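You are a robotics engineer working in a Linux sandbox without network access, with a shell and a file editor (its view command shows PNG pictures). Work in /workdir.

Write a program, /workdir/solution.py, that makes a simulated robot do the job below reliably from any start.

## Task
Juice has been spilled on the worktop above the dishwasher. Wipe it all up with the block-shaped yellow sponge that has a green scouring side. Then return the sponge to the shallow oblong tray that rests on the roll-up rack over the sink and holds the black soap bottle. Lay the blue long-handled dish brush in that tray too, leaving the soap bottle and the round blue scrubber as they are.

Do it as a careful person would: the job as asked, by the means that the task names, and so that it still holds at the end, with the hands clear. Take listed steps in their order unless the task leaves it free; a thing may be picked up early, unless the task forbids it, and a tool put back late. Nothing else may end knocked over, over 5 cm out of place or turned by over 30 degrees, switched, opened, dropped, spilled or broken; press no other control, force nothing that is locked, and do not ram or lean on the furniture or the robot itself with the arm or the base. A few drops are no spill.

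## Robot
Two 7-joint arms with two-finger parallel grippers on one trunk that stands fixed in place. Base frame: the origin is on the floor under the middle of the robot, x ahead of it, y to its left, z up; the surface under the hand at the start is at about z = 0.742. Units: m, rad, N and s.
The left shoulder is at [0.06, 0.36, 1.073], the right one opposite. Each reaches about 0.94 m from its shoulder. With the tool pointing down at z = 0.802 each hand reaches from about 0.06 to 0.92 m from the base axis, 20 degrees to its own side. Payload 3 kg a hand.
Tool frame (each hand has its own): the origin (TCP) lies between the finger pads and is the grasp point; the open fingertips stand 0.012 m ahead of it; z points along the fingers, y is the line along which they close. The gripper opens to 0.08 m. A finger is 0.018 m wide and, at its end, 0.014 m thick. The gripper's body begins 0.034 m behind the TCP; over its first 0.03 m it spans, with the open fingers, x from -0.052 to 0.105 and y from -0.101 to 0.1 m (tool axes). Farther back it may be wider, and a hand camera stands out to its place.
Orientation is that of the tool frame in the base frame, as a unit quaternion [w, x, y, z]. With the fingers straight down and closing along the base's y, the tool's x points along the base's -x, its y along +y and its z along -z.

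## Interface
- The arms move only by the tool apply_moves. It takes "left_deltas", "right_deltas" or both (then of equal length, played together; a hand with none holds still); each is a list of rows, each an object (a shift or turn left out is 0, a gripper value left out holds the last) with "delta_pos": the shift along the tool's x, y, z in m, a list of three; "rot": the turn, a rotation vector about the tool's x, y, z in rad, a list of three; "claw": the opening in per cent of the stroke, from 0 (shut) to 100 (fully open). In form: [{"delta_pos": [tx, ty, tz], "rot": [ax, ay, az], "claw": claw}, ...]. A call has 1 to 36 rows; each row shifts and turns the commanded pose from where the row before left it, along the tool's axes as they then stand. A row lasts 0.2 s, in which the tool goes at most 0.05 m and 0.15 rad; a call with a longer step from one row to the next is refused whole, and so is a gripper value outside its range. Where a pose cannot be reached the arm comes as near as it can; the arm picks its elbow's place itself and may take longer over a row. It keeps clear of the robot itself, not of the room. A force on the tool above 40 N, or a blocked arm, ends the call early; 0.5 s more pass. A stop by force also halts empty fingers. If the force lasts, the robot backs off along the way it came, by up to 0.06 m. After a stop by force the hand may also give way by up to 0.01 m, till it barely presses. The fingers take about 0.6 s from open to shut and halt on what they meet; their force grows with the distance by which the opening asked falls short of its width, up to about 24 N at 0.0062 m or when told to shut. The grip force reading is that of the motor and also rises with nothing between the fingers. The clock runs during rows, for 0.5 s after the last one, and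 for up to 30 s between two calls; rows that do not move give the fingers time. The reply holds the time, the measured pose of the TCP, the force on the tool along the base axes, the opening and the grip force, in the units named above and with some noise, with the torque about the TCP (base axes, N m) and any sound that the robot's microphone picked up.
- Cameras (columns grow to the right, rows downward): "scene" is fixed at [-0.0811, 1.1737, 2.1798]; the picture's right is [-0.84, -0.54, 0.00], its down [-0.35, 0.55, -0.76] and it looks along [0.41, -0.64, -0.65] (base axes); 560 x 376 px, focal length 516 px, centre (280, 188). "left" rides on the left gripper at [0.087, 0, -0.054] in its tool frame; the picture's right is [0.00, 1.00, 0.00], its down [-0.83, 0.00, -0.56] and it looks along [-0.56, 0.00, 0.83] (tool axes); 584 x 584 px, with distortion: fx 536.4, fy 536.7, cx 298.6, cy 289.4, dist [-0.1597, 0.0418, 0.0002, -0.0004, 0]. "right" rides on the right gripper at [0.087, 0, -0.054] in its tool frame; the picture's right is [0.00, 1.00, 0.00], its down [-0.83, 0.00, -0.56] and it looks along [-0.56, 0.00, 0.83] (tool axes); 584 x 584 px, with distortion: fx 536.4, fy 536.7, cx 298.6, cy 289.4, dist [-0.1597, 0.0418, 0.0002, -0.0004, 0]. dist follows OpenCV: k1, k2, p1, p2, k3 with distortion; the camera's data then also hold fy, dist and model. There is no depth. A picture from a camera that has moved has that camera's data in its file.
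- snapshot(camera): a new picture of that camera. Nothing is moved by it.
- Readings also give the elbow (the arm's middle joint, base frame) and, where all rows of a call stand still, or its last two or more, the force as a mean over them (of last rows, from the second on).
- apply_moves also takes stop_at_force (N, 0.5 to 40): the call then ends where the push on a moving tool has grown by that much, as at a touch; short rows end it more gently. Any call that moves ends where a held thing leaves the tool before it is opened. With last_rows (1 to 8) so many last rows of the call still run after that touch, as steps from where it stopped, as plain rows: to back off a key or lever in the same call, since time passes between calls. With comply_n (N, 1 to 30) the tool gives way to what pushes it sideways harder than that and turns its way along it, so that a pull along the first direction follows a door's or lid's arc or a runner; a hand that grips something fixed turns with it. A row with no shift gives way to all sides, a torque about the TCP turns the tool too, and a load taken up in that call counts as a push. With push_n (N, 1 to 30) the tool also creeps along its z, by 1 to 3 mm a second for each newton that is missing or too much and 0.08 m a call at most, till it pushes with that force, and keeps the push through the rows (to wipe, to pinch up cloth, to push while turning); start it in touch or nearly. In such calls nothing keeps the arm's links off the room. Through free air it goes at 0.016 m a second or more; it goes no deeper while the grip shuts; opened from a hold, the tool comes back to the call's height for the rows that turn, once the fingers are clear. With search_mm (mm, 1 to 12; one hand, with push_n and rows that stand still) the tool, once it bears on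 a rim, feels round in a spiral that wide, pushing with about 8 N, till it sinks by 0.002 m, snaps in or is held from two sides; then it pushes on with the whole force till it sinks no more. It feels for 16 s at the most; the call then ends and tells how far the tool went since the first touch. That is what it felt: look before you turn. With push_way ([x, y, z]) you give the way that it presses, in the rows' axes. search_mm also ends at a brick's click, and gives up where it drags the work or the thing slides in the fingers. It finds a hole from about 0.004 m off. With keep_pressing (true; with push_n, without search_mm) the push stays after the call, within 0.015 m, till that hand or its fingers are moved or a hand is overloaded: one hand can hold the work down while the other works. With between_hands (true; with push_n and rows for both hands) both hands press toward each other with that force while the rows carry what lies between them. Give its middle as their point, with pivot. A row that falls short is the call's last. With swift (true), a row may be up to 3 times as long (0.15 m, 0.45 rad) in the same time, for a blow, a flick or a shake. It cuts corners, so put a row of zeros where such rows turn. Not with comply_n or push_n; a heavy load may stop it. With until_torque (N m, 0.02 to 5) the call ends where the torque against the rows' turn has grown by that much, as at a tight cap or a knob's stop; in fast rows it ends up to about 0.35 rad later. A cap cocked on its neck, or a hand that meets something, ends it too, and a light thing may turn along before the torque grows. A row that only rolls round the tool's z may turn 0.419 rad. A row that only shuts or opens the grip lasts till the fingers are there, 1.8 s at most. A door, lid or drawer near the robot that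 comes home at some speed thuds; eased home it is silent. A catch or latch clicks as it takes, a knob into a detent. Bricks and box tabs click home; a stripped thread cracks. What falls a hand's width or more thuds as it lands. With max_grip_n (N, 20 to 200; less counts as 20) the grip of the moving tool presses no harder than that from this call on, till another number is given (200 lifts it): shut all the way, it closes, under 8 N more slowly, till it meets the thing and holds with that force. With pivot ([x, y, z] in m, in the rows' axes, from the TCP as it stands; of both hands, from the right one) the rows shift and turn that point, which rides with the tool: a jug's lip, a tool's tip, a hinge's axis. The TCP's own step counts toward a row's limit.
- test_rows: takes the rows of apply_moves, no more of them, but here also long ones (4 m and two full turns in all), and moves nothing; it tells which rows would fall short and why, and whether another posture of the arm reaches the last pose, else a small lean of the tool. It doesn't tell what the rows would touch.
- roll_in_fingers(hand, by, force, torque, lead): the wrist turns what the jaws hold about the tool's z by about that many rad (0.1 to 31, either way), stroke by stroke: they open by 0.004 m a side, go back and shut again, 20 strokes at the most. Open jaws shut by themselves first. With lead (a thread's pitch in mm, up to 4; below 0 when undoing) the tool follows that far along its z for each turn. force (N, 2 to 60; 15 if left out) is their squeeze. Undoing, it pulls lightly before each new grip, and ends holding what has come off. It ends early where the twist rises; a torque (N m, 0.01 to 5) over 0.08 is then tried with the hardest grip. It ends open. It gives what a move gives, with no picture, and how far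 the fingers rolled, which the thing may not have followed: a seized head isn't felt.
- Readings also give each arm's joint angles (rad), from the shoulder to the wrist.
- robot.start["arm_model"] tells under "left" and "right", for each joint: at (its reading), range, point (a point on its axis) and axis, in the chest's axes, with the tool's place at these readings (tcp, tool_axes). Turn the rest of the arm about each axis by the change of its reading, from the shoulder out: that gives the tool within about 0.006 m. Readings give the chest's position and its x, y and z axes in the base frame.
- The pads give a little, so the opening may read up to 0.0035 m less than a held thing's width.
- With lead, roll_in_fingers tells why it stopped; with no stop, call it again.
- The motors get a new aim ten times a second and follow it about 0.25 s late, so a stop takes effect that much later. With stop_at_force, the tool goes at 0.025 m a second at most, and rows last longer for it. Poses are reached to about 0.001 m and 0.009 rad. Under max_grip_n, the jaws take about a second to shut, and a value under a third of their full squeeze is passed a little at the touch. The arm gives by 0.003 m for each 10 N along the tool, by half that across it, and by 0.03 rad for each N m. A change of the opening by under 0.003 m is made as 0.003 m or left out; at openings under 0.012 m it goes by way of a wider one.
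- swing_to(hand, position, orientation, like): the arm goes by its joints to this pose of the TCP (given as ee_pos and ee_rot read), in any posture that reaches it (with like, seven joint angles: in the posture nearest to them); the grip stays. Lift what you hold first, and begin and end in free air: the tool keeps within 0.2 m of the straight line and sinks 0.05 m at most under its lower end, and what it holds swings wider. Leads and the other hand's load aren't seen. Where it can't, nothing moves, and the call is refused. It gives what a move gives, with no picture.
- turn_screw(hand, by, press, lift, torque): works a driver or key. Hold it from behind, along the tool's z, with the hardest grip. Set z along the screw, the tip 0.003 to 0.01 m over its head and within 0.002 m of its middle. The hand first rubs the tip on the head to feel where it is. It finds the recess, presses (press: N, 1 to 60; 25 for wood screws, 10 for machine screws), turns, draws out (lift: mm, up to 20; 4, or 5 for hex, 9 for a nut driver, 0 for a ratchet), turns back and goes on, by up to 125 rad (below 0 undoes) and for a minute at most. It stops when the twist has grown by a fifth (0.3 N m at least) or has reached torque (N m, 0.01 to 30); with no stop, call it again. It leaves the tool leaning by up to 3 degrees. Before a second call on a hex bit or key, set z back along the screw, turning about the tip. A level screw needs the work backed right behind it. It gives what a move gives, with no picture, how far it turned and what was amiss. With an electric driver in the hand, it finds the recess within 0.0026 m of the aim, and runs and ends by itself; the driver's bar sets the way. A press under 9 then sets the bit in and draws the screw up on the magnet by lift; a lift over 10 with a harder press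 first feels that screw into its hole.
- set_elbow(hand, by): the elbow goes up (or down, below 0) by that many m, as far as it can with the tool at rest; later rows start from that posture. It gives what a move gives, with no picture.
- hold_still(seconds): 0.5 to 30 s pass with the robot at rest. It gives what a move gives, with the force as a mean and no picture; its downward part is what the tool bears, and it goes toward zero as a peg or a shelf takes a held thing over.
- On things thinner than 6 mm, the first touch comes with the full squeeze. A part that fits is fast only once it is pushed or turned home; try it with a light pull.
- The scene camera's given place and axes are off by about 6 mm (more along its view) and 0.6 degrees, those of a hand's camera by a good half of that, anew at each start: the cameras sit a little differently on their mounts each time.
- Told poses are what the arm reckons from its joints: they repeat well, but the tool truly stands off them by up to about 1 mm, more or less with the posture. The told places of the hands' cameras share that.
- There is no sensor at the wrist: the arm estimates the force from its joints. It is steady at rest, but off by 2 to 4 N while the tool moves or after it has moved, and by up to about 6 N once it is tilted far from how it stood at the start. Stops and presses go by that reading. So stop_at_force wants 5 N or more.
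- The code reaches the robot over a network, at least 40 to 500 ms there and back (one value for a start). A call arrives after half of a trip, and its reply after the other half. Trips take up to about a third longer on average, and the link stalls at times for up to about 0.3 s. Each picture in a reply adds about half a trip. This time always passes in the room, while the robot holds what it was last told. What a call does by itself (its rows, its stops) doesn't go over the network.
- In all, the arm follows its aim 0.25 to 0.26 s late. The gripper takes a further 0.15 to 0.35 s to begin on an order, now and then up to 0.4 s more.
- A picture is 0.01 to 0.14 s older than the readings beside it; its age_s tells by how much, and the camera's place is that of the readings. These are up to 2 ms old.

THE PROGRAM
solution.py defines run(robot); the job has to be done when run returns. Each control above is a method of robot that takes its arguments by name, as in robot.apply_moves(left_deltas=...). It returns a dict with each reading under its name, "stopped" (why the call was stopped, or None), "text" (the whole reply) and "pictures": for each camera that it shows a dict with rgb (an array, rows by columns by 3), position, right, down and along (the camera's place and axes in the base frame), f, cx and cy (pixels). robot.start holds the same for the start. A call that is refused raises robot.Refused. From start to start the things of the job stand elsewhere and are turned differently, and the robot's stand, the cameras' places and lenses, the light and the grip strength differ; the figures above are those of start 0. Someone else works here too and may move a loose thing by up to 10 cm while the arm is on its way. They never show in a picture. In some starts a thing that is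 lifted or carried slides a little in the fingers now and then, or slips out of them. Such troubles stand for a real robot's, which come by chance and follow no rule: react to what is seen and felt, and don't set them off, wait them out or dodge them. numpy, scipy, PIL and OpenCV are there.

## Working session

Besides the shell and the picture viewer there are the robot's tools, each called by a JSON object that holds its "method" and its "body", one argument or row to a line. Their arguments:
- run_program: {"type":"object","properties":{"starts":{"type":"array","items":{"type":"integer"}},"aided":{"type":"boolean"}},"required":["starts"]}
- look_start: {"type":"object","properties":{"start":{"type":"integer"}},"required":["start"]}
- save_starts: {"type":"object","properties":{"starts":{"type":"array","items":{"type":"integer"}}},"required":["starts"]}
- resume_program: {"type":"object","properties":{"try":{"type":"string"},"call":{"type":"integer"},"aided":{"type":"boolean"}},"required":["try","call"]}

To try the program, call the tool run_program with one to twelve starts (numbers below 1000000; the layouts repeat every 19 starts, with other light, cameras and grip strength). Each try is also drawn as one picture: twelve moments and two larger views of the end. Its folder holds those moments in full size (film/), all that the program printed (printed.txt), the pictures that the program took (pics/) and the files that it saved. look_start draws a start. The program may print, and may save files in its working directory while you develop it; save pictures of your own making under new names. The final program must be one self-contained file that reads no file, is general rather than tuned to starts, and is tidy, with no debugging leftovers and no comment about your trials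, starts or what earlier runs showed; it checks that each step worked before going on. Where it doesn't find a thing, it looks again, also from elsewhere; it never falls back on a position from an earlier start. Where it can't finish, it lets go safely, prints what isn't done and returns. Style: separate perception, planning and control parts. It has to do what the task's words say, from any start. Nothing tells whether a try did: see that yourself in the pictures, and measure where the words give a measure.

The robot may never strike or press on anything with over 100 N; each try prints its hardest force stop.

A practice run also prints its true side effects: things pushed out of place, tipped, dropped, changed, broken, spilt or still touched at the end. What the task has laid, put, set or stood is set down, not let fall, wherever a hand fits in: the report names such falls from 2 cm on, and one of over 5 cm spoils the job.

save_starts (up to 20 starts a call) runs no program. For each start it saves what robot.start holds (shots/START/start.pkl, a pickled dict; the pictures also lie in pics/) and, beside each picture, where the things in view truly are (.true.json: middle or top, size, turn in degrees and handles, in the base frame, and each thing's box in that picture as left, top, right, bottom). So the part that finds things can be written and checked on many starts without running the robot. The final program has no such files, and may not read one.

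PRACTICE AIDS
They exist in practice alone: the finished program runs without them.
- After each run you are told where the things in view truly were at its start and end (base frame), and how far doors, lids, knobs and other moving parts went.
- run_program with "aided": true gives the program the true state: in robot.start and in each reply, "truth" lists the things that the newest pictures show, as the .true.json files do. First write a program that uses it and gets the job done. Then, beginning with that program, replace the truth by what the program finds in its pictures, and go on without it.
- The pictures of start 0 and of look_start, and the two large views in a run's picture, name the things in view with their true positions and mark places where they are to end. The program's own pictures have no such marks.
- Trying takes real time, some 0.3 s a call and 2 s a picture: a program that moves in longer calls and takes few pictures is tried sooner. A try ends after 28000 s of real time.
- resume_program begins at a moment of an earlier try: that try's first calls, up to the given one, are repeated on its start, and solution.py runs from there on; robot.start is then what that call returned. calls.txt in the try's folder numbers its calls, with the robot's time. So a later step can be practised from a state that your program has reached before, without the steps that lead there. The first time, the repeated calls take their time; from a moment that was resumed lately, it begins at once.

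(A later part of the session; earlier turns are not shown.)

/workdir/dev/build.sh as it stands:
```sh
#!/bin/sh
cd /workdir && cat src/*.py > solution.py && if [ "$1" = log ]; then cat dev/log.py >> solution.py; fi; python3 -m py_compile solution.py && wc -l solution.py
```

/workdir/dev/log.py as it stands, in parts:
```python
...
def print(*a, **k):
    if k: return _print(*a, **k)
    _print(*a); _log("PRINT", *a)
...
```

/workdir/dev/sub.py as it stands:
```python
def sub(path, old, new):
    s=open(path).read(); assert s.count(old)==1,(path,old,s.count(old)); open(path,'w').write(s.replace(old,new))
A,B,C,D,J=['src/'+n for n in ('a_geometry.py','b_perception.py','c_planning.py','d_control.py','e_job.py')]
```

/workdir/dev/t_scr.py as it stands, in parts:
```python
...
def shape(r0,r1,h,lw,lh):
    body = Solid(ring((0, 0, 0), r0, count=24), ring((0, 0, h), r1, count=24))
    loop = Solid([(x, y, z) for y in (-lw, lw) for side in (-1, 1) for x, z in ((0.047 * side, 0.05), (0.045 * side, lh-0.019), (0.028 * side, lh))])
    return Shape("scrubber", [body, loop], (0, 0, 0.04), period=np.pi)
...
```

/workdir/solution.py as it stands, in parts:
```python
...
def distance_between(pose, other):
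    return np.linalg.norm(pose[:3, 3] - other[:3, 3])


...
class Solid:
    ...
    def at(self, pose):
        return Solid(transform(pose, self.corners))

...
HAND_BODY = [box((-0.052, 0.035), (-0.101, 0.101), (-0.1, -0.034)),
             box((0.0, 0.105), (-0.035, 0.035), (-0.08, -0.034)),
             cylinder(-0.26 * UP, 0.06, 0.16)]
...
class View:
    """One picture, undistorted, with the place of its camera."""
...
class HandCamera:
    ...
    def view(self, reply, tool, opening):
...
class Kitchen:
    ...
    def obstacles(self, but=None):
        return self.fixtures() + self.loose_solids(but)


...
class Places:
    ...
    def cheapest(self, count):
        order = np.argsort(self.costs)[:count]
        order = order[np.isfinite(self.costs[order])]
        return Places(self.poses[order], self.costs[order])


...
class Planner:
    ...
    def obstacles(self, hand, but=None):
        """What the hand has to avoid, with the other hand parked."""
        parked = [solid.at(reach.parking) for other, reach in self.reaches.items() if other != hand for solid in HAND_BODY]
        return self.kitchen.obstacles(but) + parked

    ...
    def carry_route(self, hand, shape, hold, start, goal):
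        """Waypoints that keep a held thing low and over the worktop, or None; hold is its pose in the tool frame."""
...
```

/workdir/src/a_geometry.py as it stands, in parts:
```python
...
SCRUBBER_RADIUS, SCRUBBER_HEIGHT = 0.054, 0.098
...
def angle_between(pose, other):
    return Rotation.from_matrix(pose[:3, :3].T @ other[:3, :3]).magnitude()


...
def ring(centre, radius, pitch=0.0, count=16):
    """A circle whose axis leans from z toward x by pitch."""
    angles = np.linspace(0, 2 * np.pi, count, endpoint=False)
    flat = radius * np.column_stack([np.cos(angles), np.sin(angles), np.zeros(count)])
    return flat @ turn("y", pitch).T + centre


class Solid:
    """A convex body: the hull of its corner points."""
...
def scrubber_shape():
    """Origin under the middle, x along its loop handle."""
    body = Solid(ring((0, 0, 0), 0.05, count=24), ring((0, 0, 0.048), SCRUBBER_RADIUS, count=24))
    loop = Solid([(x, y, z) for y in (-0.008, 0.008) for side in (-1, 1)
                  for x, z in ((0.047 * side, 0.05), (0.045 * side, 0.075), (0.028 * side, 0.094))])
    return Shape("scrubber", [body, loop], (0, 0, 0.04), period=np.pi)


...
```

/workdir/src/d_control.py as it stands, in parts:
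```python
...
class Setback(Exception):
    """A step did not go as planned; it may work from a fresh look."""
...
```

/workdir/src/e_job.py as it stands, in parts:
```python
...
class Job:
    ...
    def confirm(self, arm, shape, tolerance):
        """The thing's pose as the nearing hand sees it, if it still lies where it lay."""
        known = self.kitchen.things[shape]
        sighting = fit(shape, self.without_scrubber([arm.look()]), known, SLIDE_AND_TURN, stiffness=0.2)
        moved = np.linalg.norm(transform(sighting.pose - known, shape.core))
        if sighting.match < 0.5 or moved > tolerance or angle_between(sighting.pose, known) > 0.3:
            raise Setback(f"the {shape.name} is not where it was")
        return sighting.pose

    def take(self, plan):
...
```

```bash
cd /workdir; cp -r src src_v2; python3 - <<'E'
exec(open('dev/sub.py').read())
sub(A,"body = Solid(ring((0, 0, 0), 0.05, count=24), ring((0, 0, 0.048), SCRUBBER_RADIUS, count=24))","body = Solid(ring((0, 0, 0), 0.049, count=24), ring((0, 0, 0.046), 0.053, count=24))")
sub(J,"""        if sighting.match < 0.5 or moved > tolerance or angle_between(sighting.pose, known) > 0.3:
            raise Setback(f"the {shape.name} is not where it was")
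        return sighting.pose
""","""        turned = angle_between(sighting.pose, known)
        if sighting.match < 0.5 or moved > tolerance or turned > 0.3:
            raise Setback(f"the {shape.name} is not where it was")
        return sighting.pose if moved > 0.005 or turned > 0.12 else known
""")
E
grep -h "fit " runs/015_start*/log.txt | head -60
```

```text
  37.8   fit sponge m 0.97 at [0.58  0.3   0.928] yaw 92 tilt 0 bottom 0.9137 ERR [ 0.1  0.1 -1.3] yaw -0.4
  40.2   fit sponge m 0.96 at [0.581 0.3   0.928] yaw 91 tilt 0 bottom 0.9137 ERR [ 1.3 -0.4 -1.3] yaw -0.9
  45.4   fit sponge m 0.98 at [0.58  0.301 0.93 ] yaw 92 tilt 1 bottom 0.9146 ERR [0.2 0.8 0.9] yaw -0.2
  78.8   fit sponge m 0.96 at [0.516 0.023 0.931] yaw -180 tilt 1 bottom 0.9165 ERR [-1.8 -1.5  2.4] yaw 88.2
  80.8   fit sponge m 0.99 at [0.516 0.023 0.948] yaw -180 tilt 1 bottom 0.9326 ERR [-0.7 -0.4  0.5] yaw 88.1
 115.0   fit sponge m 0.97 at [0.625 0.017 0.928] yaw 1 tilt 0 bottom 0.9142 ERR [-0.1 -0.3 -0.8] yaw 88.7
 117.4   fit sponge m 0.97 at [0.625 0.016 0.928] yaw 1 tilt 0 bottom 0.9142 ERR [-0.2 -0.5 -0.8] yaw 88.9
 122.5   fit sponge m 0.98 at [0.624 0.017 0.93 ] yaw 1 tilt 1 bottom 0.9152 ERR [-0.9 -0.9  1.2] yaw 89.0
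 151.4   fit dish brush m 0.88 at [0.777 0.243 0.946] yaw 37 tilt 0 bottom 0.9137 ERR [ 0.2 -4.5 -1.6] yaw -4.1
 153.8   fit dish brush m 0.92 at [0.777 0.243 0.946] yaw 34 tilt 0 bottom 0.9137 ERR [ 2.  -7.3 -1.6] yaw -6.6
 159.0   fit dish brush m 0.92 at [0.777 0.243 0.946] yaw 37 tilt 0 bottom 0.9134 ERR [-0.4 -6.9 -1.9] yaw -4.0
  36.9   fit sponge m 0.96 at [0.579 0.299 0.926] yaw 92 tilt 0 bottom 0.9123 ERR [-1.4 -1.2 -2.7] yaw 0.2
  39.2   fit sponge m 0.94 at [0.579 0.298 0.926] yaw 92 tilt 0 bottom 0.9123 ERR [-1.5 -1.7 -2.7] yaw 0.3
  44.5   fit sponge m 0.98 at [0.578 0.3   0.93 ] yaw 92 tilt 1 bottom 0.9147 ERR [0.4 0.2 0.7] yaw 0.3
  78.7   fit sponge m 0.95 at [0.521 0.02  0.927] yaw -179 tilt 0 bottom 0.9130 ERR [-0.4 -1.4 -1.8] yaw 88.6
  80.5   fit sponge m 0.98 at [0.52  0.018 0.953] yaw -179 tilt 0 bottom 0.9387 ERR [-0.4 -0.5 -0.1] yaw 88.6
 115.9   fit sponge m 0.97 at [0.592 0.017 0.928] yaw 31 tilt 0 bottom 0.9140 ERR [-1.1 -0.3 -1. ] yaw -61.3
 118.3   fit sponge m 0.97 at [0.593 0.016 0.928] yaw 31 tilt 0 bottom 0.9140 ERR [-0.4 -1.1 -1. ] yaw -60.8
 123.2   fit sponge m 0.98 at [0.591 0.017 0.93 ] yaw 31 tilt 1 bottom 0.9150 ERR [-1.1 -1.2  1.1] yaw -61.1
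 153.2   fit dish brush m 0.88 at [0.695 0.268 0.945] yaw -77 tilt 0 bottom 0.9123 ERR [-7.9 -0.7 -3. ] yaw -4.8
 155.7   fit dish brush m 0.91 at [0.696 0.269 0.945] yaw -82 tilt 0 bottom 0.9123 ERR [-13.9  -1.1  -3. ] yaw -9.6
 161.5   fit dish brush m 0.91 at [0.695 0.268 0.944] yaw -77 tilt 0 bottom 0.9118 ERR [-9.3  0.  -4.2] yaw -4.8
 182.7   fit dish brush m 0.88 at [0.74  0.271 0.947] yaw -77 tilt 0 bottom 0.9140 ERR [-1.7  1.3 -1.4] yaw 0.2
 185.1   fit dish brush m 0.89 at [0.74  0.272 0.947] yaw -78 tilt 0 bottom 0.9140 ERR [-3.9  2.  -1.4] yaw -1.1
 190.9   fit dish brush m 0.92 at [0.74  0.272 0.944] yaw -77 tilt 0 bottom 0.9114 ERR [-0.3  2.  -4.2] yaw -0.7
 223.1   fit dish brush m 0.87 at [0.683 0.018 0.947] yaw 1 tilt 0 bottom 0.9140 ERR [-3.3  1.  -1.4] yaw 1.3
 225.5   fit dish brush m 0.87 at [0.683 0.017 0.947] yaw 2 tilt 0 bottom 0.9140 ERR [-3.5  0.6 -1.4] yaw 1.5
 231.2   fit dish brush m 0.93 at [0.683 0.018 0.945] yaw 1 tilt 0 bottom 0.9126 ERR [-4.  -0.5 -2.7] yaw 0.3
 250.5   fit dish brush m 0.88 at [ 0.621 -0.013  0.947] yaw 2 tilt 0 bottom 0.9140 ERR [-3.1  0.1 -1.4] yaw 1.4
 252.9   fit dish brush m 0.88 at [ 0.621 -0.013  0.947] yaw 2 tilt 0 bottom 0.9140 ERR [-3.2 -0.8 -1.4] yaw 0.6
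 258.5   fit dish brush m 0.92 at [ 0.621 -0.013  0.945] yaw 3 tilt 0 bottom 0.9119 ERR [-3.   1.  -3.2] yaw 0.6
  32.7   fit sponge m 0.94 at [0.581 0.349 0.925] yaw 92 tilt 0 bottom 0.9110 ERR [ 1.2 -0.7 -4. ] yaw -0.2
  34.7   fit sponge m 0.93 at [0.581 0.349 0.925] yaw 92 tilt 0 bottom 0.9110 ERR [ 1.  -0.9 -4. ] yaw -0.0
  39.7   fit sponge m 0.98 at [0.582 0.348 0.929] yaw 91 tilt 0 bottom 0.9147 ERR [ 0.6 -2.2 -0. ] yaw -0.5
  71.2   fit sponge m 0.96 at [0.52  0.073 0.927] yaw -0 tilt 0 bottom 0.9128 ERR [-1.2 -1.  -2.1] yaw 88.0
  72.7   fit sponge m 0.98 at [0.519 0.072 0.952] yaw -0 tilt 1 bottom 0.9378 ERR [-0.8  0.2 -0.7] yaw 87.9
 102.8   fit sponge m 0.97 at [0.622 0.067 0.927] yaw 180 tilt 0 bottom 0.9126 ERR [-0.3  0.1 -2.4] yaw 87.6
 104.8   fit sponge m 0.95 at [0.622 0.066 0.927] yaw -180 tilt 0 bottom 0.9126 ERR [-0.2 -0.5 -2.4] yaw 88.5
 109.8   fit sponge m 0.97 at [0.621 0.067 0.928] yaw 179 tilt 1 bottom 0.9137 ERR [-0.7  0.4 -0.8] yaw 87.4
 134.6   fit dish brush m 0.86 at [0.69  0.342 0.944] yaw 27 tilt 0 bottom 0.9110 ERR [-0.  -3.9 -4.3] yaw -3.0
 136.6   fit dish brush m 0.91 at [0.69  0.343 0.944] yaw 23 tilt 0 bottom 0.9110 ERR [ 2.4 -8.1 -4.3] yaw -6.6
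 141.6   fit dish brush m 0.91 at [0.689 0.341 0.943] yaw 27 tilt 0 bottom 0.9102 ERR [-1.1 -6.2 -5.3] yaw -3.2
  35.3   fit sponge m 0.94 at [0.579 0.3   0.924] yaw 92 tilt 0 bottom 0.9102 ERR [-1.1  0.2 -4.8] yaw -0.2
  37.3   fit sponge m 0.92 at [0.582 0.3   0.924] yaw 91 tilt 0 bottom 0.9102 ERR [ 1.9 -0.3 -4.8] yaw -0.5
  42.5   fit sponge m 0.99 at [0.579 0.302 0.929] yaw 92 tilt 1 bottom 0.9144 ERR [-0.7  1.5 -0. ] yaw -0.4
  73.7   fit sponge m 0.98 at [0.522 0.022 0.928] yaw 180 tilt 0 bottom 0.9138 ERR [-0.8 -0.9 -0.8] yaw 87.9
  75.2   fit sponge m 0.98 at [0.522 0.022 0.95 ] yaw 180 tilt 2 bottom 0.9343 ERR [-0.5 -0.4 -0.2] yaw 87.9
 106.6   fit sponge m 0.97 at [0.621 0.014 0.927] yaw -179 tilt 0 bottom 0.9127 ERR [-0.8 -1.8 -2.3] yaw 89.3
 108.6   fit sponge m 0.96 at [0.622 0.014 0.927] yaw -179 tilt 0 bottom 0.9127 ERR [-0.3 -1.9 -2.3] yaw 89.3
 113.3   fit sponge m 0.98 at [0.621 0.014 0.929] yaw -179 tilt 0 bottom 0.9149 ERR [-1.4 -0.9  0.3] yaw 89.5
 138.3   fit dish brush m 0.86 at [0.73  0.19  0.943] yaw 18 tilt 0 bottom 0.9102 ERR [ 2.3 -8.2 -5.1] yaw -5.3
 141.1   fit dish brush m 0.89 at [0.729 0.191 0.943] yaw 11 tilt 0 bottom 0.9102 ERR [  3.1 -16.3  -5.1] yaw -12.2
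 146.0   fit dish brush m 0.90 at [0.729 0.19  0.944] yaw 18 tilt 0 bottom 0.9113 ERR [-0.5 -8.8 -5.1] yaw -5.4
  40.8   fit sponge m 0.92 at [0.579 0.299 0.923] yaw 92 tilt 0 bottom 0.9095 ERR [-1.4 -1.  -5.5] yaw 0.3
  43.5   fit sponge m 0.90 at [0.582 0.299 0.923] yaw 92 tilt 0 bottom 0.9095 ERR [ 2.4 -1.2 -5.5] yaw -0.1
  49.9   fit sponge m 0.97 at [0.579 0.301 0.93 ] yaw 92 tilt 2 bottom 0.9141 ERR [0.6 1.1 1.3] yaw 0.3
  83.8   fit sponge m 0.98 at [0.479 0.039 0.929] yaw 150 tilt 1 bottom 0.9148 ERR [-1.3 -0.4  0.3] yaw 58.3
  86.1   fit sponge m 0.98 at [0.478 0.038 0.957] yaw 150 tilt 1 bottom 0.9423 ERR [-1.  -0.1 -0.1] yaw 58.2
 122.7   fit sponge m 0.97 at [0.47  0.016 0.927] yaw -30 tilt 0 bottom 0.9126 ERR [-1.5  0.5 -2.4] yaw 58.3
 125.5   fit sponge m 0.96 at [0.47  0.016 0.927] yaw -29 tilt 0 bottom 0.9126 ERR [-1.3  0.3 -2.4] yaw 58.8
```

```bash
cd /workdir; cat runs/015_start174/log.txt | cut -c1-210 | grep -v "look " | head -150
```

```text
   0.0   spot scrubber m 0.93 at [ 0.777 -0.189  0.972] yaw 107 tilt 0 bottom 0.9320
   3.0    mv l 6  [0.4203, 0.4401, 1.1931] F [0.4, 0.1, 1.4] w 0.0799 0.1 
   4.6    mv r 4  [0.6246, -0.1719, 1.177] F [0.0, 0.2, 1.0] w 0.0799 0.0 
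   7.2    mv r 7  [0.6455, -0.258, 1.177] F [-1.2, 1.2, 0.5] w 0.0799 0.0 
   7.2   measure scrubber m 0.96 at [ 0.778 -0.189  0.969] yaw 110 tilt 3 bottom 0.9266
   7.2   settle scrubber m 0.95 at [ 0.778 -0.189  0.969] yaw 107 tilt 0 bottom 0.9293
   7.2 MEASURE_TRAY (True, array([ 0.758, -0.204,  0.929]), np.float64(1.7), array([ 0.778, -0.189,  0.929]), array([ 0.876, -0.211,  0.929]), [np.float64(0.9122709916866266)])
  13.1    mv r 8  [0.4196, -0.4394, 1.1942] F [1.1, 1.8, 0.7] w 0.0799 0.0 
  15.1    mv l 6  [0.4995, 0.3239, 1.2321] F [0.1, 1.5, 2.3] w 0.0799 0.1 
  17.6    mv l 7  [0.4697, 0.1986, 1.2312] F [-0.5, 0.7, 1.1] w 0.0799 0.1 
  17.6   spot dish brush m 0.87 at [0.698 0.268 0.945] yaw -71 tilt 0 bottom 0.9123 ERR [ 2.  1. -3.] yaw 0.7
  17.6   spot sponge m 0.99 at [0.58  0.298 0.926] yaw 92 tilt 0 bottom 0.9123 ERR [ 0.2 -2.3 -2.7] yaw -0.0
  21.0    mv l 6  [0.6431, 0.1821, 1.1268] F [1.1, 0.1, 0.4] w 0.0799 0.1 
  23.5    mv l 7  [0.6575, 0.2435, 1.1281] F [-1.5, 1.0, 0.5] w 0.0799 0.0 
  23.5   measure dish brush m 0.88 at [0.694 0.267 0.949] yaw -72 tilt 0 bottom 0.9163 ERR [-1.9  0.2  1.3] yaw 0.2
  23.5   settle dish brush m 0.85 at [0.697 0.267 0.945] yaw -71 tilt 0 bottom 0.9123 ERR [ 0.9 -0.2 -3. ] yaw 0.6
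  27.1    mv l 5  [0.5098, 0.3371, 1.1276] F [0.3, -0.1, -0.2] w 0.0799 0.0 
  29.6    mv l 7  [0.5031, 0.2749, 1.1269] F [1.2, -0.3, -0.1] w 0.0799 0.1 
  29.6   measure sponge m 0.98 at [0.579 0.299 0.93 ] yaw 93 tilt 2 bottom 0.9142 ERR [-0.5 -0.6  0.6] yaw 0.8
  29.6   settle sponge m 0.97 at [0.581 0.299 0.926] yaw 93 tilt 0 bottom 0.9123 ERR [ 1.4 -0.8 -2.7] yaw 0.6
  29.6 SURVEY (array([0.912, 0.916]), array([0.863, 0.503, 0.912]), 62.32, array([0.479, 0.057, 0.912]), array([0.563, 0.165, 0.912]))
  29.6 PLAN sponge left site [0.    0.    0.011] tilt/yaw [-0.    -0.15  -1.526] goal [0.593 0.017 0.928] -150 cost 2.7 strokes 6
  36.9    mv l 15  [0.5804, 0.3131, 1.0262] F [-0.5, 0.0, 1.3] w 0.0799 0.1 
  36.9   fit sponge m 0.96 at [0.579 0.299 0.926] yaw 92 tilt 0 bottom 0.9123 ERR [-1.4 -1.2 -2.7] yaw 0.2
  39.2    mv l 6  [0.5785, 0.3041, 0.9714] F [-1.0, 0.8, 2.1] w 0.0799 0.1 
  39.2   fit sponge m 0.94 at [0.579 0.298 0.926] yaw 92 tilt 0 bottom 0.9123 ERR [-1.5 -1.7 -2.7] yaw 0.3
  42.0    mv l 4 {'stop_at_force': 10} [0.5782, 0.2995, 0.9374] F [-1.6, -0.4, 0.1] w 0.0799 0.1 
  43.6    mv l 1  [0.5785, 0.2991, 0.9381] F [-2.0, -0.4, 2.6] w 0.0408 7.3 
  44.5    mv l 1  [0.5784, 0.2992, 0.9377] F [-2.0, -0.4, 2.2] w 0.0435 5.3 
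  44.5   fit sponge m 0.98 at [0.578 0.3   0.93 ] yaw 92 tilt 1 bottom 0.9147 ERR [0.4 0.2 0.7] yaw 0.3
  46.4    mv l 3  [0.5786, 0.2989, 0.9685] F [-1.4, -1.4, 0.7] w 0.0432 5.2 
  46.4 HAS_SLID False
  52.0    mv l 22  [0.5326, 0.2054, 0.9688] F [0.9, -0.4, -0.1] w 0.0432 5.4 
  52.0 HAS_SLID False
  53.8    mv l 2  [0.5329, 0.2057, 0.9553] F [0.2, 1.4, 1.3] w 0.0432 5.5 
  53.8 HAS_SLID False
  58.0    mv l 15 {'stop_at_force': 6.0} [0.5327, 0.2057, 0.9356] F [-1.0, 0.3, 4.3] w 0.0429 6.7 stopped in row 15 (left hand): the force on the tool changed by as much as was asked; the commanded pose now lie
  62.1    mv l 17 {'push_n': 6.0} [0.5328, 0.0179, 0.9337] F [0.3, 3.7, 4.0] w 0.0429 6.6 
  66.2    mv l 17 {'push_n': 6.0} [0.5087, 0.2024, 0.9333] F [2.2, -2.9, 6.2] w 0.0429 6.6 
  70.4    mv l 17 {'push_n': 6.0} [0.509, 0.0189, 0.9332] F [1.5, 3.1, 6.6] w 0.0429 6.6 
  74.5    mv l 17 {'push_n': 6.0} [0.5205, 0.2027, 0.9329] F [-1.7, -4.0, 5.0] w 0.0429 6.6 
  78.7    mv l 17 {'push_n': 6.0} [0.5208, 0.0196, 0.9326] F [1.2, 4.1, 5.6] w 0.0429 6.1 
  78.7   fit sponge m 0.95 at [0.521 0.02  0.927] yaw -179 tilt 0 bottom 0.9130 ERR [-0.4 -1.4 -1.8] yaw 88.6
  78.7 HAS_SLID True
  80.5    mv l 3  [0.5203, 0.0185, 0.9648] F [0.0, -0.6, -0.4] w 0.0427 5.7 
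  80.5   fit sponge m 0.98 at [0.52  0.018 0.953] yaw -179 tilt 0 bottom 0.9387 ERR [-0.4 -0.5 -0.1] yaw 88.6
  80.5 HAS_SLID True
  82.2    mv l 2  [0.5204, 0.0184, 0.9742] F [0.0, 0.8, -0.2] w 0.0427 5.1 
  82.2 HAS_SLID False
  85.0    mv l 8  [0.5918, 0.017, 0.9729] F [2.0, 0.3, -0.8] w 0.0427 5.2 
  85.0 HAS_SLID False
  86.6    mv l 2  [0.5932, 0.0169, 0.9587] F [1.2, -0.1, 0.5] w 0.0427 5.5 
  86.6 HAS_SLID False
  90.8    mv l 15 {'stop_at_force': 6.0} [0.5933, 0.0164, 0.9372] F [0.8, 0.6, 3.8] w 0.0429 6.4 stopped in row 15 (left hand): the force on the tool changed by as much as was asked; the commanded pose now lies
  92.3    mv l 1  [0.5924, 0.017, 0.9361] F [0.3, 2.0, 2.2] w 0.0737 0.0 
  93.3    mv l 1  [0.5924, 0.017, 0.9362] F [0.3, 2.0, 2.2] w 0.0737 0.1 
  95.4    mv l 7  [0.5803, 0.0099, 1.0254] F [-0.2, 1.1, -0.9] w 0.0737 0.2 
  96.7    mv l 1  [0.5804, 0.01, 1.0253] F [-0.3, 1.1, -1.0] w 0.0799 0.1 
  97.7    mv l 1  [0.5804, 0.0099, 1.0253] F [-0.3, 1.0, -0.9] w 0.0799 0.1 
  99.8    mv l 7  [0.5131, 0.0303, 1.1284] F [0.2, -1.4, -0.9] w 0.0799 0.2 
 102.3    mv l 7  [0.5484, 0.0826, 1.1291] F [-0.6, 0.5, -0.2] w 0.0799 0.1 
 102.3   measure sponge m 0.98 at [0.592 0.017 0.93 ] yaw 31 tilt 2 bottom 0.9148 ERR [-1.3 -0.3  0.9] yaw -60.9
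 102.3   settle sponge m 0.99 at [0.593 0.016 0.928] yaw 31 tilt 0 bottom 0.9140 ERR [-0.4 -0.8 -1. ] yaw -60.7
 105.3    mv l 4  [0.4697, 0.1748, 1.1082] F [0.8, 0.1, -0.4] w 0.0799 0.1 
 107.8    mv l 7  [0.4411, 0.1188, 1.1092] F [1.3, -0.3, -0.5] w 0.0799 0.1 
 107.8 LOOK_FOR_JUICE (0.0, None)
 107.8 PLAN sponge right site [0.    0.    0.007] tilt/yaw [0.    0.    0.546] goal [ 0.645 -0.183  0.943] 2 cost 1.3 strokes 0
 112.4    mv l 9  [0.42, 0.4405, 1.1931] F [-1.3, 0.4, 0.1] w 0.0799 0.1 
 115.9    mv r 13  [0.596, 0.0145, 1.024] F [-0.2, -1.6, 0.3] w 0.0799 0.1 
 115.9   fit sponge m 0.97 at [0.592 0.017 0.928] yaw 31 tilt 0 bottom 0.9140 ERR [-1.1 -0.3 -1. ] yaw -61.3
 118.3    mv r 6  [0.5917, 0.0157, 0.9699] F [0.0, 0.2, 2.8] w 0.0799 0.2 
 118.3   fit sponge m 0.97 at [0.593 0.016 0.928] yaw 31 tilt 0 bottom 0.9140 ERR [-0.4 -1.1 -1. ] yaw -60.8
 121.2    mv r 4 {'stop_at_force': 10} [0.5915, 0.018, 0.9351] F [-3.1, -0.2, 3.8] w 0.0799 0.1 
 122.7    mv r 1  [0.5912, 0.0175, 0.9355] F [-2.6, 1.2, 5.5] w 0.041 7.0 
 123.2    mv r 1  [0.5914, 0.0171, 0.935] F [-2.4, 1.1, 5.4] w 0.0435 6.4 stopped in row 1 (right hand): the held thing left the tool; the commanded pose is now the measured one
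 123.2   fit sponge m 0.98 at [0.591 0.017 0.93 ] yaw 31 tilt 1 bottom 0.9150 ERR [-1.1 -1.2  1.1] yaw -61.1
 125.1    mv r 3  [0.5915, 0.0169, 0.9822] F [-0.1, 0.6, 2.8] w 0.0429 5.5 
 125.1 HAS_SLID False
 128.3    mv r 10  [0.6446, -0.1828, 0.9821] F [0.2, 0.5, 0.0] w 0.0429 5.8 
 128.3 HAS_SLID False
 129.9    mv r 2  [0.6458, -0.183, 0.9665] F [0.6, 0.5, 0.9] w 0.0429 5.9 
 129.9 HAS_SLID False
 133.6    mv r 15 {'stop_at_force': 6.0} [0.6461, -0.1824, 0.9507] F [0.8, 0.8, 3.3] w 0.0432 6.3 stopped in row 13 (right hand): the force on the tool changed by as much as was asked; the commanded pose now li
 134.9    mv r 1  [0.6455, -0.1827, 0.9497] F [0.7, 1.6, 0.4] w 0.074 0.1 
 135.8    mv r 1  [0.6456, -0.1827, 0.9497] F [0.6, 1.7, 0.4] w 0.074 0.0 
 138.0    mv r 7  [0.6451, -0.1826, 1.0391] F [-0.7, 0.3, 1.5] w 0.074 0.2 
 139.1    mv r 1  [0.6452, -0.1826, 1.0391] F [-0.6, 0.4, 1.4] w 0.0799 0.0 
 140.0    mv r 1  [0.6452, -0.1826, 1.0391] F [-0.7, 0.4, 1.5] w 0.0799 0.0 
 141.6    mv r 4  [0.5655, -0.175, 1.1471] F [0.6, 2.7, 3.0] w 0.0799 0.1 
 144.1    mv r 7  [0.5846, -0.2345, 1.1455] F [0.3, 1.4, 0.9] w 0.0799 0.0 
 144.1   measure sponge m 0.99 at [ 0.646 -0.183  0.945] yaw -179 tilt 2 bottom 0.9296 ERR [-0.2 -1.  -0.9] yaw 89.0
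 144.1   settle sponge m 0.98 at [ 0.646 -0.183  0.945] yaw -179 tilt 0 bottom 0.9310 ERR [-0.2 -0.9 -1. ] yaw 89.2
 144.1 PLAN dish brush left site [0.007 0.    0.046] tilt/yaw [-0.075 -0.391 -2.13 ] goal [ 0.62  -0.252  0.929] -5 cost 3.8 strokes 0
 148.7    mv r 7  [0.4194, -0.4393, 1.1936] F [1.8, 0.9, 0.5] w 0.0799 0.0 
 153.2    mv l 18  [0.7218, 0.2878, 1.0401] F [-1.1, -1.1, 0.3] w 0.0799 0.0 
 153.2   fit dish brush m 0.88 at [0.695 0.268 0.945] yaw -77 tilt 0 bottom 0.9123 ERR [-7.9 -0.7 -3. ] yaw -4.8
 155.7    mv l 6  [0.7063, 0.2736, 0.9908] F [-0.9, -1.0, 0.7] w 0.0799 0.0 
 155.7   fit dish brush m 0.91 at [0.696 0.269 0.945] yaw -82 tilt 0 bottom 0.9123 ERR [-13.9  -1.1  -3. ] yaw -9.6
 158.5    mv l 4 {'stop_at_force': 10} [0.6957, 0.2645, 0.9578] F [-0.7, -1.1, 0.8] w 0.0799 0.1 
 160.6    mv l 1  [0.6957, 0.2643, 0.958] F [-0.4, -1.0, 1.2] w 0.0475 15.7 
 161.5    mv l 1  [0.6957, 0.2643, 0.958] F [-0.5, -0.9, 1.2] w 0.0475 16.0 
 161.5   fit dish brush m 0.91 at [0.695 0.268 0.944] yaw -77 tilt 0 bottom 0.9118 ERR [-9.3  0.  -4.2] yaw -4.8
 163.5    mv l 3  [0.6954, 0.2643, 1.0061] F [-1.5, -1.7, 0.6] w 0.044 0.1 stopped in row 3 (left hand): the held thing left the tool; the commanded pose is now the measured one
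 163.5 PRINT trying again: the left arm was stopped in row 3 (left hand): the held thing left the tool; the commanded pose is now the measured one
 165.0    mv l 1  [0.6954, 0.2642, 1.0064] F [-1.8, -0.9, 0.8] w 0.074 0.1 
 165.9    mv l 1  [0.6954, 0.2642, 1.0064] F [-1.8, -0.9, 0.8] w 0.074 0.1 
 168.1    mv l 7  [0.7221, 0.2876, 1.0889] F [-1.5, -0.4, 1.1] w 0.074 0.2 
 169.4    mv l 1  [0.722, 0.2875, 1.0889] F [-1.5, -0.4, 1.1] w 0.0799 0.0 
 170.3    mv l 1  [0.722, 0.2875, 1.0889] F [-1.6, -0.4, 1.1] w 0.0799 0.0 
 173.9    mv l 14  [0.6477, 0.2412, 1.1292] F [-0.9, 0.7, 1.4] w 0.0799 0.0 
 176.4    mv l 7  [0.6318, 0.1817, 1.1293] F [-0.3, 0.8, 1.1] w 0.0799 0.1 
 176.4   measure dish brush m 0.88 at [0.738 0.27  0.949] yaw -76 tilt 1 bottom 0.9166 ERR [-3.1  0.3  1.5] yaw 0.6
 176.4   settle dish brush m 0.87 at [0.74  0.27  0.947] yaw -76 tilt 0 bottom 0.9140 ERR [-0.5  0.8 -1.4] yaw 1.0
 176.4 PLAN dish brush left site [0.007 0.    0.046] tilt/yaw [ 0.    -0.057 -1.327] goal [0.68  0.017 0.914] 0 cost 4.4 strokes 0
 182.7    mv l 12  [0.7407, 0.2714, 1.0493] F [-1.2, -0.4, 2.5] w 0.0799 0.1 
 182.7   fit dish brush m 0.88 at [0.74  0.271 0.947] yaw -77 tilt 0 bottom 0.9140 ERR [-1.7  1.3 -1.4] yaw 0.2
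 185.1    mv l 6  [0.74, 0.2693, 0.9948] F [0.4, -1.5, 0.6] w 0.0799 0.1 
 185.1   fit dish brush m 0.89 at [0.74  0.272 0.947] yaw -78 tilt 0 bottom 0.9140 ERR [-3.9  2.  -1.4] yaw -1.1
 187.9    mv l 4 {'stop_at_force': 10} [0.7414, 0.2682, 0.9601] F [-0.3, -0.7, 0.9] w 0.0799 0.0 
 190.0    mv l 1  [0.7413, 0.268, 0.9603] F [-0.3, -1.1, 0.9] w 0.0475 16.0 
 190.9    mv l 1  [0.7413, 0.268, 0.9603] F [-0.2, -1.0, 1.0] w 0.0475 15.2 
 190.9   fit dish brush m 0.92 at [0.74  0.272 0.944] yaw -77 tilt 0 bottom 0.9114 ERR [-0.3  2.  -4.2] yaw -0.7
 192.8    mv l 3  [0.7415, 0.2676, 0.9896] F [-0.9, -0.8, 0.3] w 0.0475 15.9 
 192.8 HAS_SLID False
 197.7    mv l 19  [0.6857, 0.0173, 0.99] F [0.4, 2.0, 1.8] w 0.0475 15.8 
 197.7 HAS_SLID False
 199.3    mv l 2  [0.6864, 0.0182, 0.9758] F [-1.3, 0.8, 2.1] w 0.0475 15.7 
 199.3 HAS_SLID False
 202.7    mv l 15 {'stop_at_force': 6.0} [0.6864, 0.0179, 0.9603] F [-0.3, 1.4, 2.1] w 0.0475 15.9 stopped in row 12 (left hand): the force on the tool changed by as much as was asked; the commanded pose now li
 204.1    mv l 1  [0.6864, 0.018, 0.9602] F [-0.1, 1.4, 1.7] w 0.0734 0.0 
 205.0    mv l 1  [0.6864, 0.0179, 0.9603] F [-0.2, 1.3, 1.6] w 0.0734 0.0 
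 207.1    mv l 7  [0.6812, 0.0178, 1.0499] F [-0.3, 0.8, 0.4] w 0.0734 0.0 
 208.5    mv l 1  [0.6813, 0.0178, 1.05] F [-0.2, 0.8, 0.3] w 0.0794 0.1 
 209.4    mv l 1  [0.6813, 0.0178, 1.05] F [-0.3, 0.8, 0.3] w 0.0794 0.0 
 210.8    mv l 3  [0.6784, 0.0229, 1.1294] F [0.6, 0.7, 2.1] w 0.0794 0.0 
 213.2    mv l 7  [0.7075, 0.0794, 1.1286] F [-0.4, 0.4, 0.6] w 0.0794 0.1 
 213.2   measure dish brush m 0.88 at [0.683 0.019 0.949] yaw -0 tilt 1 bottom 0.9155 ERR [-3.   0.5  0.6] yaw -0.1
 213.2   settle dish brush m 0.87 at [0.683 0.019 0.947] yaw -0 tilt 0 bottom 0.9140 ERR [-2.6  0.  -1.4] yaw -0.1
 213.2 PLAN dish brush right site [0.007 0.    0.046] tilt/yaw [ 0.053 -0.073  0.593] goal [ 0.623 -0.252  0.929] -5 cost 2.1 strokes 0
 219.5    mv l 12  [0.4188, 0.4384, 1.1924] F [-1.5, 2.0, 2.4] w 0.0794 0.0 
 223.1    mv r 14  [0.6844, 0.011, 1.0478] F [0.9, -0.3, 0.9] w 0.0799 0.0 
 223.1   fit dish brush m 0.87 at [0.683 0.018 0.947] yaw 1 tilt 0 bottom 0.9140 ERR [-3.3  1.  -1.4] yaw 1.3
 225.5    mv r 6  [0.6853, 0.0158, 0.9947] F [0.4, 0.3, 3.1] w 0.0799 0.0 
 225.5   fit dish brush m 0.87 at [0.683 0.017 0.947] yaw 2 tilt 0 bottom 0.9140 ERR [-3.5  0.6 -1.4] yaw 1.5
 228.3    mv r 4 {'stop_at_force': 10} [0.6871, 0.0177, 0.9599] F [-0.8, 0.7, 1.8] w 0.0799 0.1 
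 230.3    mv r 1  [0.687, 0.0177, 0.9599] F [-1.2, 1.0, 1.5] w 0.0475 15.9 
 231.2    mv r 1  [0.687, 0.0177, 0.9599] F [-1.3, 1.0, 1.3] w 0.0475 15.6 
 231.2   fit dish brush m 0.93 at [0.683 0.018 0.945] yaw 1 tilt 0 bottom 0.9126 ERR [-4.  -0.5 -2.7] yaw 0.3
 233.2    mv r 3  [0.687, 0.0174, 1.0066] F [0.0, 0.2, 0.0] w 0.0475 15.5 
 233.2 HAS_SLID False
```

```bash
cd /workdir; cat src/*.py > /tmp/s.py; awk 'length>120{print FILENAME":"FNR": "$0}' src/*.py; python3 -m pyflakes /tmp/s.py 2>&1 | head; python3 - <<'E'
import re,ast
s=open('/tmp/s.py').read()
t=ast.parse(s)
names=set()
for n in ast.walk(t):
    if isinstance(n,(ast.FunctionDef,ast.ClassDef)): names.add(n.name)
    if isinstance(n,ast.Name) and isinstance(n.ctx,ast.Store): names.add(n.id)
    if isinstance(n,ast.Attribute) and isinstance(n.ctx,ast.Store): names.add(n.attr)
    if isinstance(n,ast.alias): names.add(n.asname or n.name)
    if isinstance(n,ast.arg): names.add(n.arg)
for n in sorted(names):
    if len(re.findall(r'\b'+n+r'\b',s))<2: print('once',n)
E
nproc
```

```text
src/c_planning.py:182:         parked = [solid.at(reach.parking) for other, reach in self.reaches.items() if other != hand for solid in HAND_BODY]
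src/c_planning.py:280:             wet = Solid(*(kitchen.juice[::3] + offset for offset in ((0.002, 0, -0.1), (0, 0.002, 0.1), (0, 0, 0.1), (0, 0, -0.1))))
src/c_planning.py:368:         routes = (self.carry_route(hand, shape, hold, tool, pose @ np.linalg.inv(hold)) for pose in places.cheapest(8).poses)
src/e_job.py:50:         for pose in sorted(poses, key=lambda pose: distance_between(pose, arm.pose) + 0.1 * angle_between(pose, arm.pose)):
src/e_job.py:72:         return [View(start["pictures"]["scene"]), *(arm.camera.view(start, arm.pose, arm.opening) for arm in self.arms.values())]
src/e_job.py:362:     print("not done: " + "; ".join(undone) if undone else "done: the juice is wiped up, sponge and brush lie in the tray")
python3.13: No module named pyflakes
2
```

```bash
cd /workdir; python3 - <<'E'
exec(open('dev/sub.py').read())
sub(C,"""        parked = [solid.at(reach.parking) for other, reach in self.reaches.items() if other != hand for solid in HAND_BODY]
        return self.kitchen.obstacles(but) + parked
""","""        parkings = [reach.parking for other, reach in self.reaches.items() if other != hand]
        return self.kitchen.obstacles(but) + [solid.at(parking) for parking in parkings for solid in HAND_BODY]
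""")
sub(C,"""            wet = Solid(*(kitchen.juice[::3] + offset for offset in ((0.002, 0, -0.1), (0, 0.002, 0.1), (0, 0, 0.1), (0, 0, -0.1))))
""","""            offsets = (0.002, 0, -0.1), (0, 0.002, 0.1), (0, 0, 0.1), (0, 0, -0.1)
            wet = Solid(*(kitchen.juice[::3] + offset for offset in offsets))
""")
sub(C,"""        routes = (self.carry_route(hand, shape, hold, tool, pose @ np.linalg.inv(hold)) for pose in places.cheapest(8).poses)
""","""        goals = places.cheapest(8).poses @ np.linalg.inv(hold)
        routes = (self.carry_route(hand, shape, hold, tool, goal) for goal in goals)
""")
sub(J,"""        for pose in sorted(poses, key=lambda pose: distance_between(pose, arm.pose) + 0.1 * angle_between(pose, arm.pose)):
""","""        poses.sort(key=lambda pose: distance_between(pose, arm.pose) + 0.1 * angle_between(pose, arm.pose))
        for pose in poses:
""")
sub(J,"""        return [View(start["pictures"]["scene"]), *(arm.camera.view(start, arm.pose, arm.opening) for arm in self.arms.values())]
""","""        hand_views = [arm.camera.view(start, arm.pose, arm.opening) for arm in self.arms.values()]
        return [View(start["pictures"]["scene"]), *hand_views]
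""")
sub(J,"""    print("not done: " + "; ".join(undone) if undone else "done: the juice is wiped up, sponge and brush lie in the tray")
""","""    if undone:
        print("not done: " + "; ".join(undone))
    else:
        print("done: the juice is wiped up, the sponge and the brush lie in the tray")
""")
E
awk 'length>120{print FILENAME":"FNR": "$0}' src/*.py; dev/build.sh log; for f in src/*.py; do tail -c 60 $f | od -c | tail -3; done; grep -n "^# ====" -B3 solution.py | head -80
```

```text
1678 solution.py
0000040       f   o   r       s   o   l   i   d       i   n       H   A
0000060   N   D   _   B   O   D   Y   ]   )  \n  \n  \n
0000074
0000040       +       s   e   l   f   .   l   o   o   s   e   _   s   o
0000060   l   i   d   s   (   b   u   t   )  \n  \n  \n
0000074
0000040       p   l   a   n  \n                                   r   e
0000060   t   u   r   n       N   o   n   e  \n  \n  \n
0000074
0000040   o   r   c   e   :  \n                                        
0000060                           b   r   e   a   k  \n
0000074
0000040   t   h   e       b   r   u   s   h       l   i   e       i   n
0000060       t   h   e       t   r   a   y   "   )  \n
0000074
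14-from scipy.spatial import ConvexHull
15-from scipy.spatial.transform import Rotation
16-
17:# ======================================================================================
18-# Geometry and shapes
19:# ======================================================================================
--
223-                     + [solid.skin(0.022) for solid in HAND_BODY])
224-
225-
226:# ======================================================================================
227-# Perception
228:# ======================================================================================
--
699-        return self.fixtures() + self.loose_solids(but)
700-
701-
702:# ======================================================================================
703-# Planning
704:# ======================================================================================
--
1117-        return None
1118-
1119-
1120:# ======================================================================================
1121-# Control
1122:# ======================================================================================
--
1245-            self.set_opening(max(opening - extra, 0.0))
1246-            if self.grip_force >= force:
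1247-                break
1248:# ======================================================================================
1249-# The job
1250:# ======================================================================================
```

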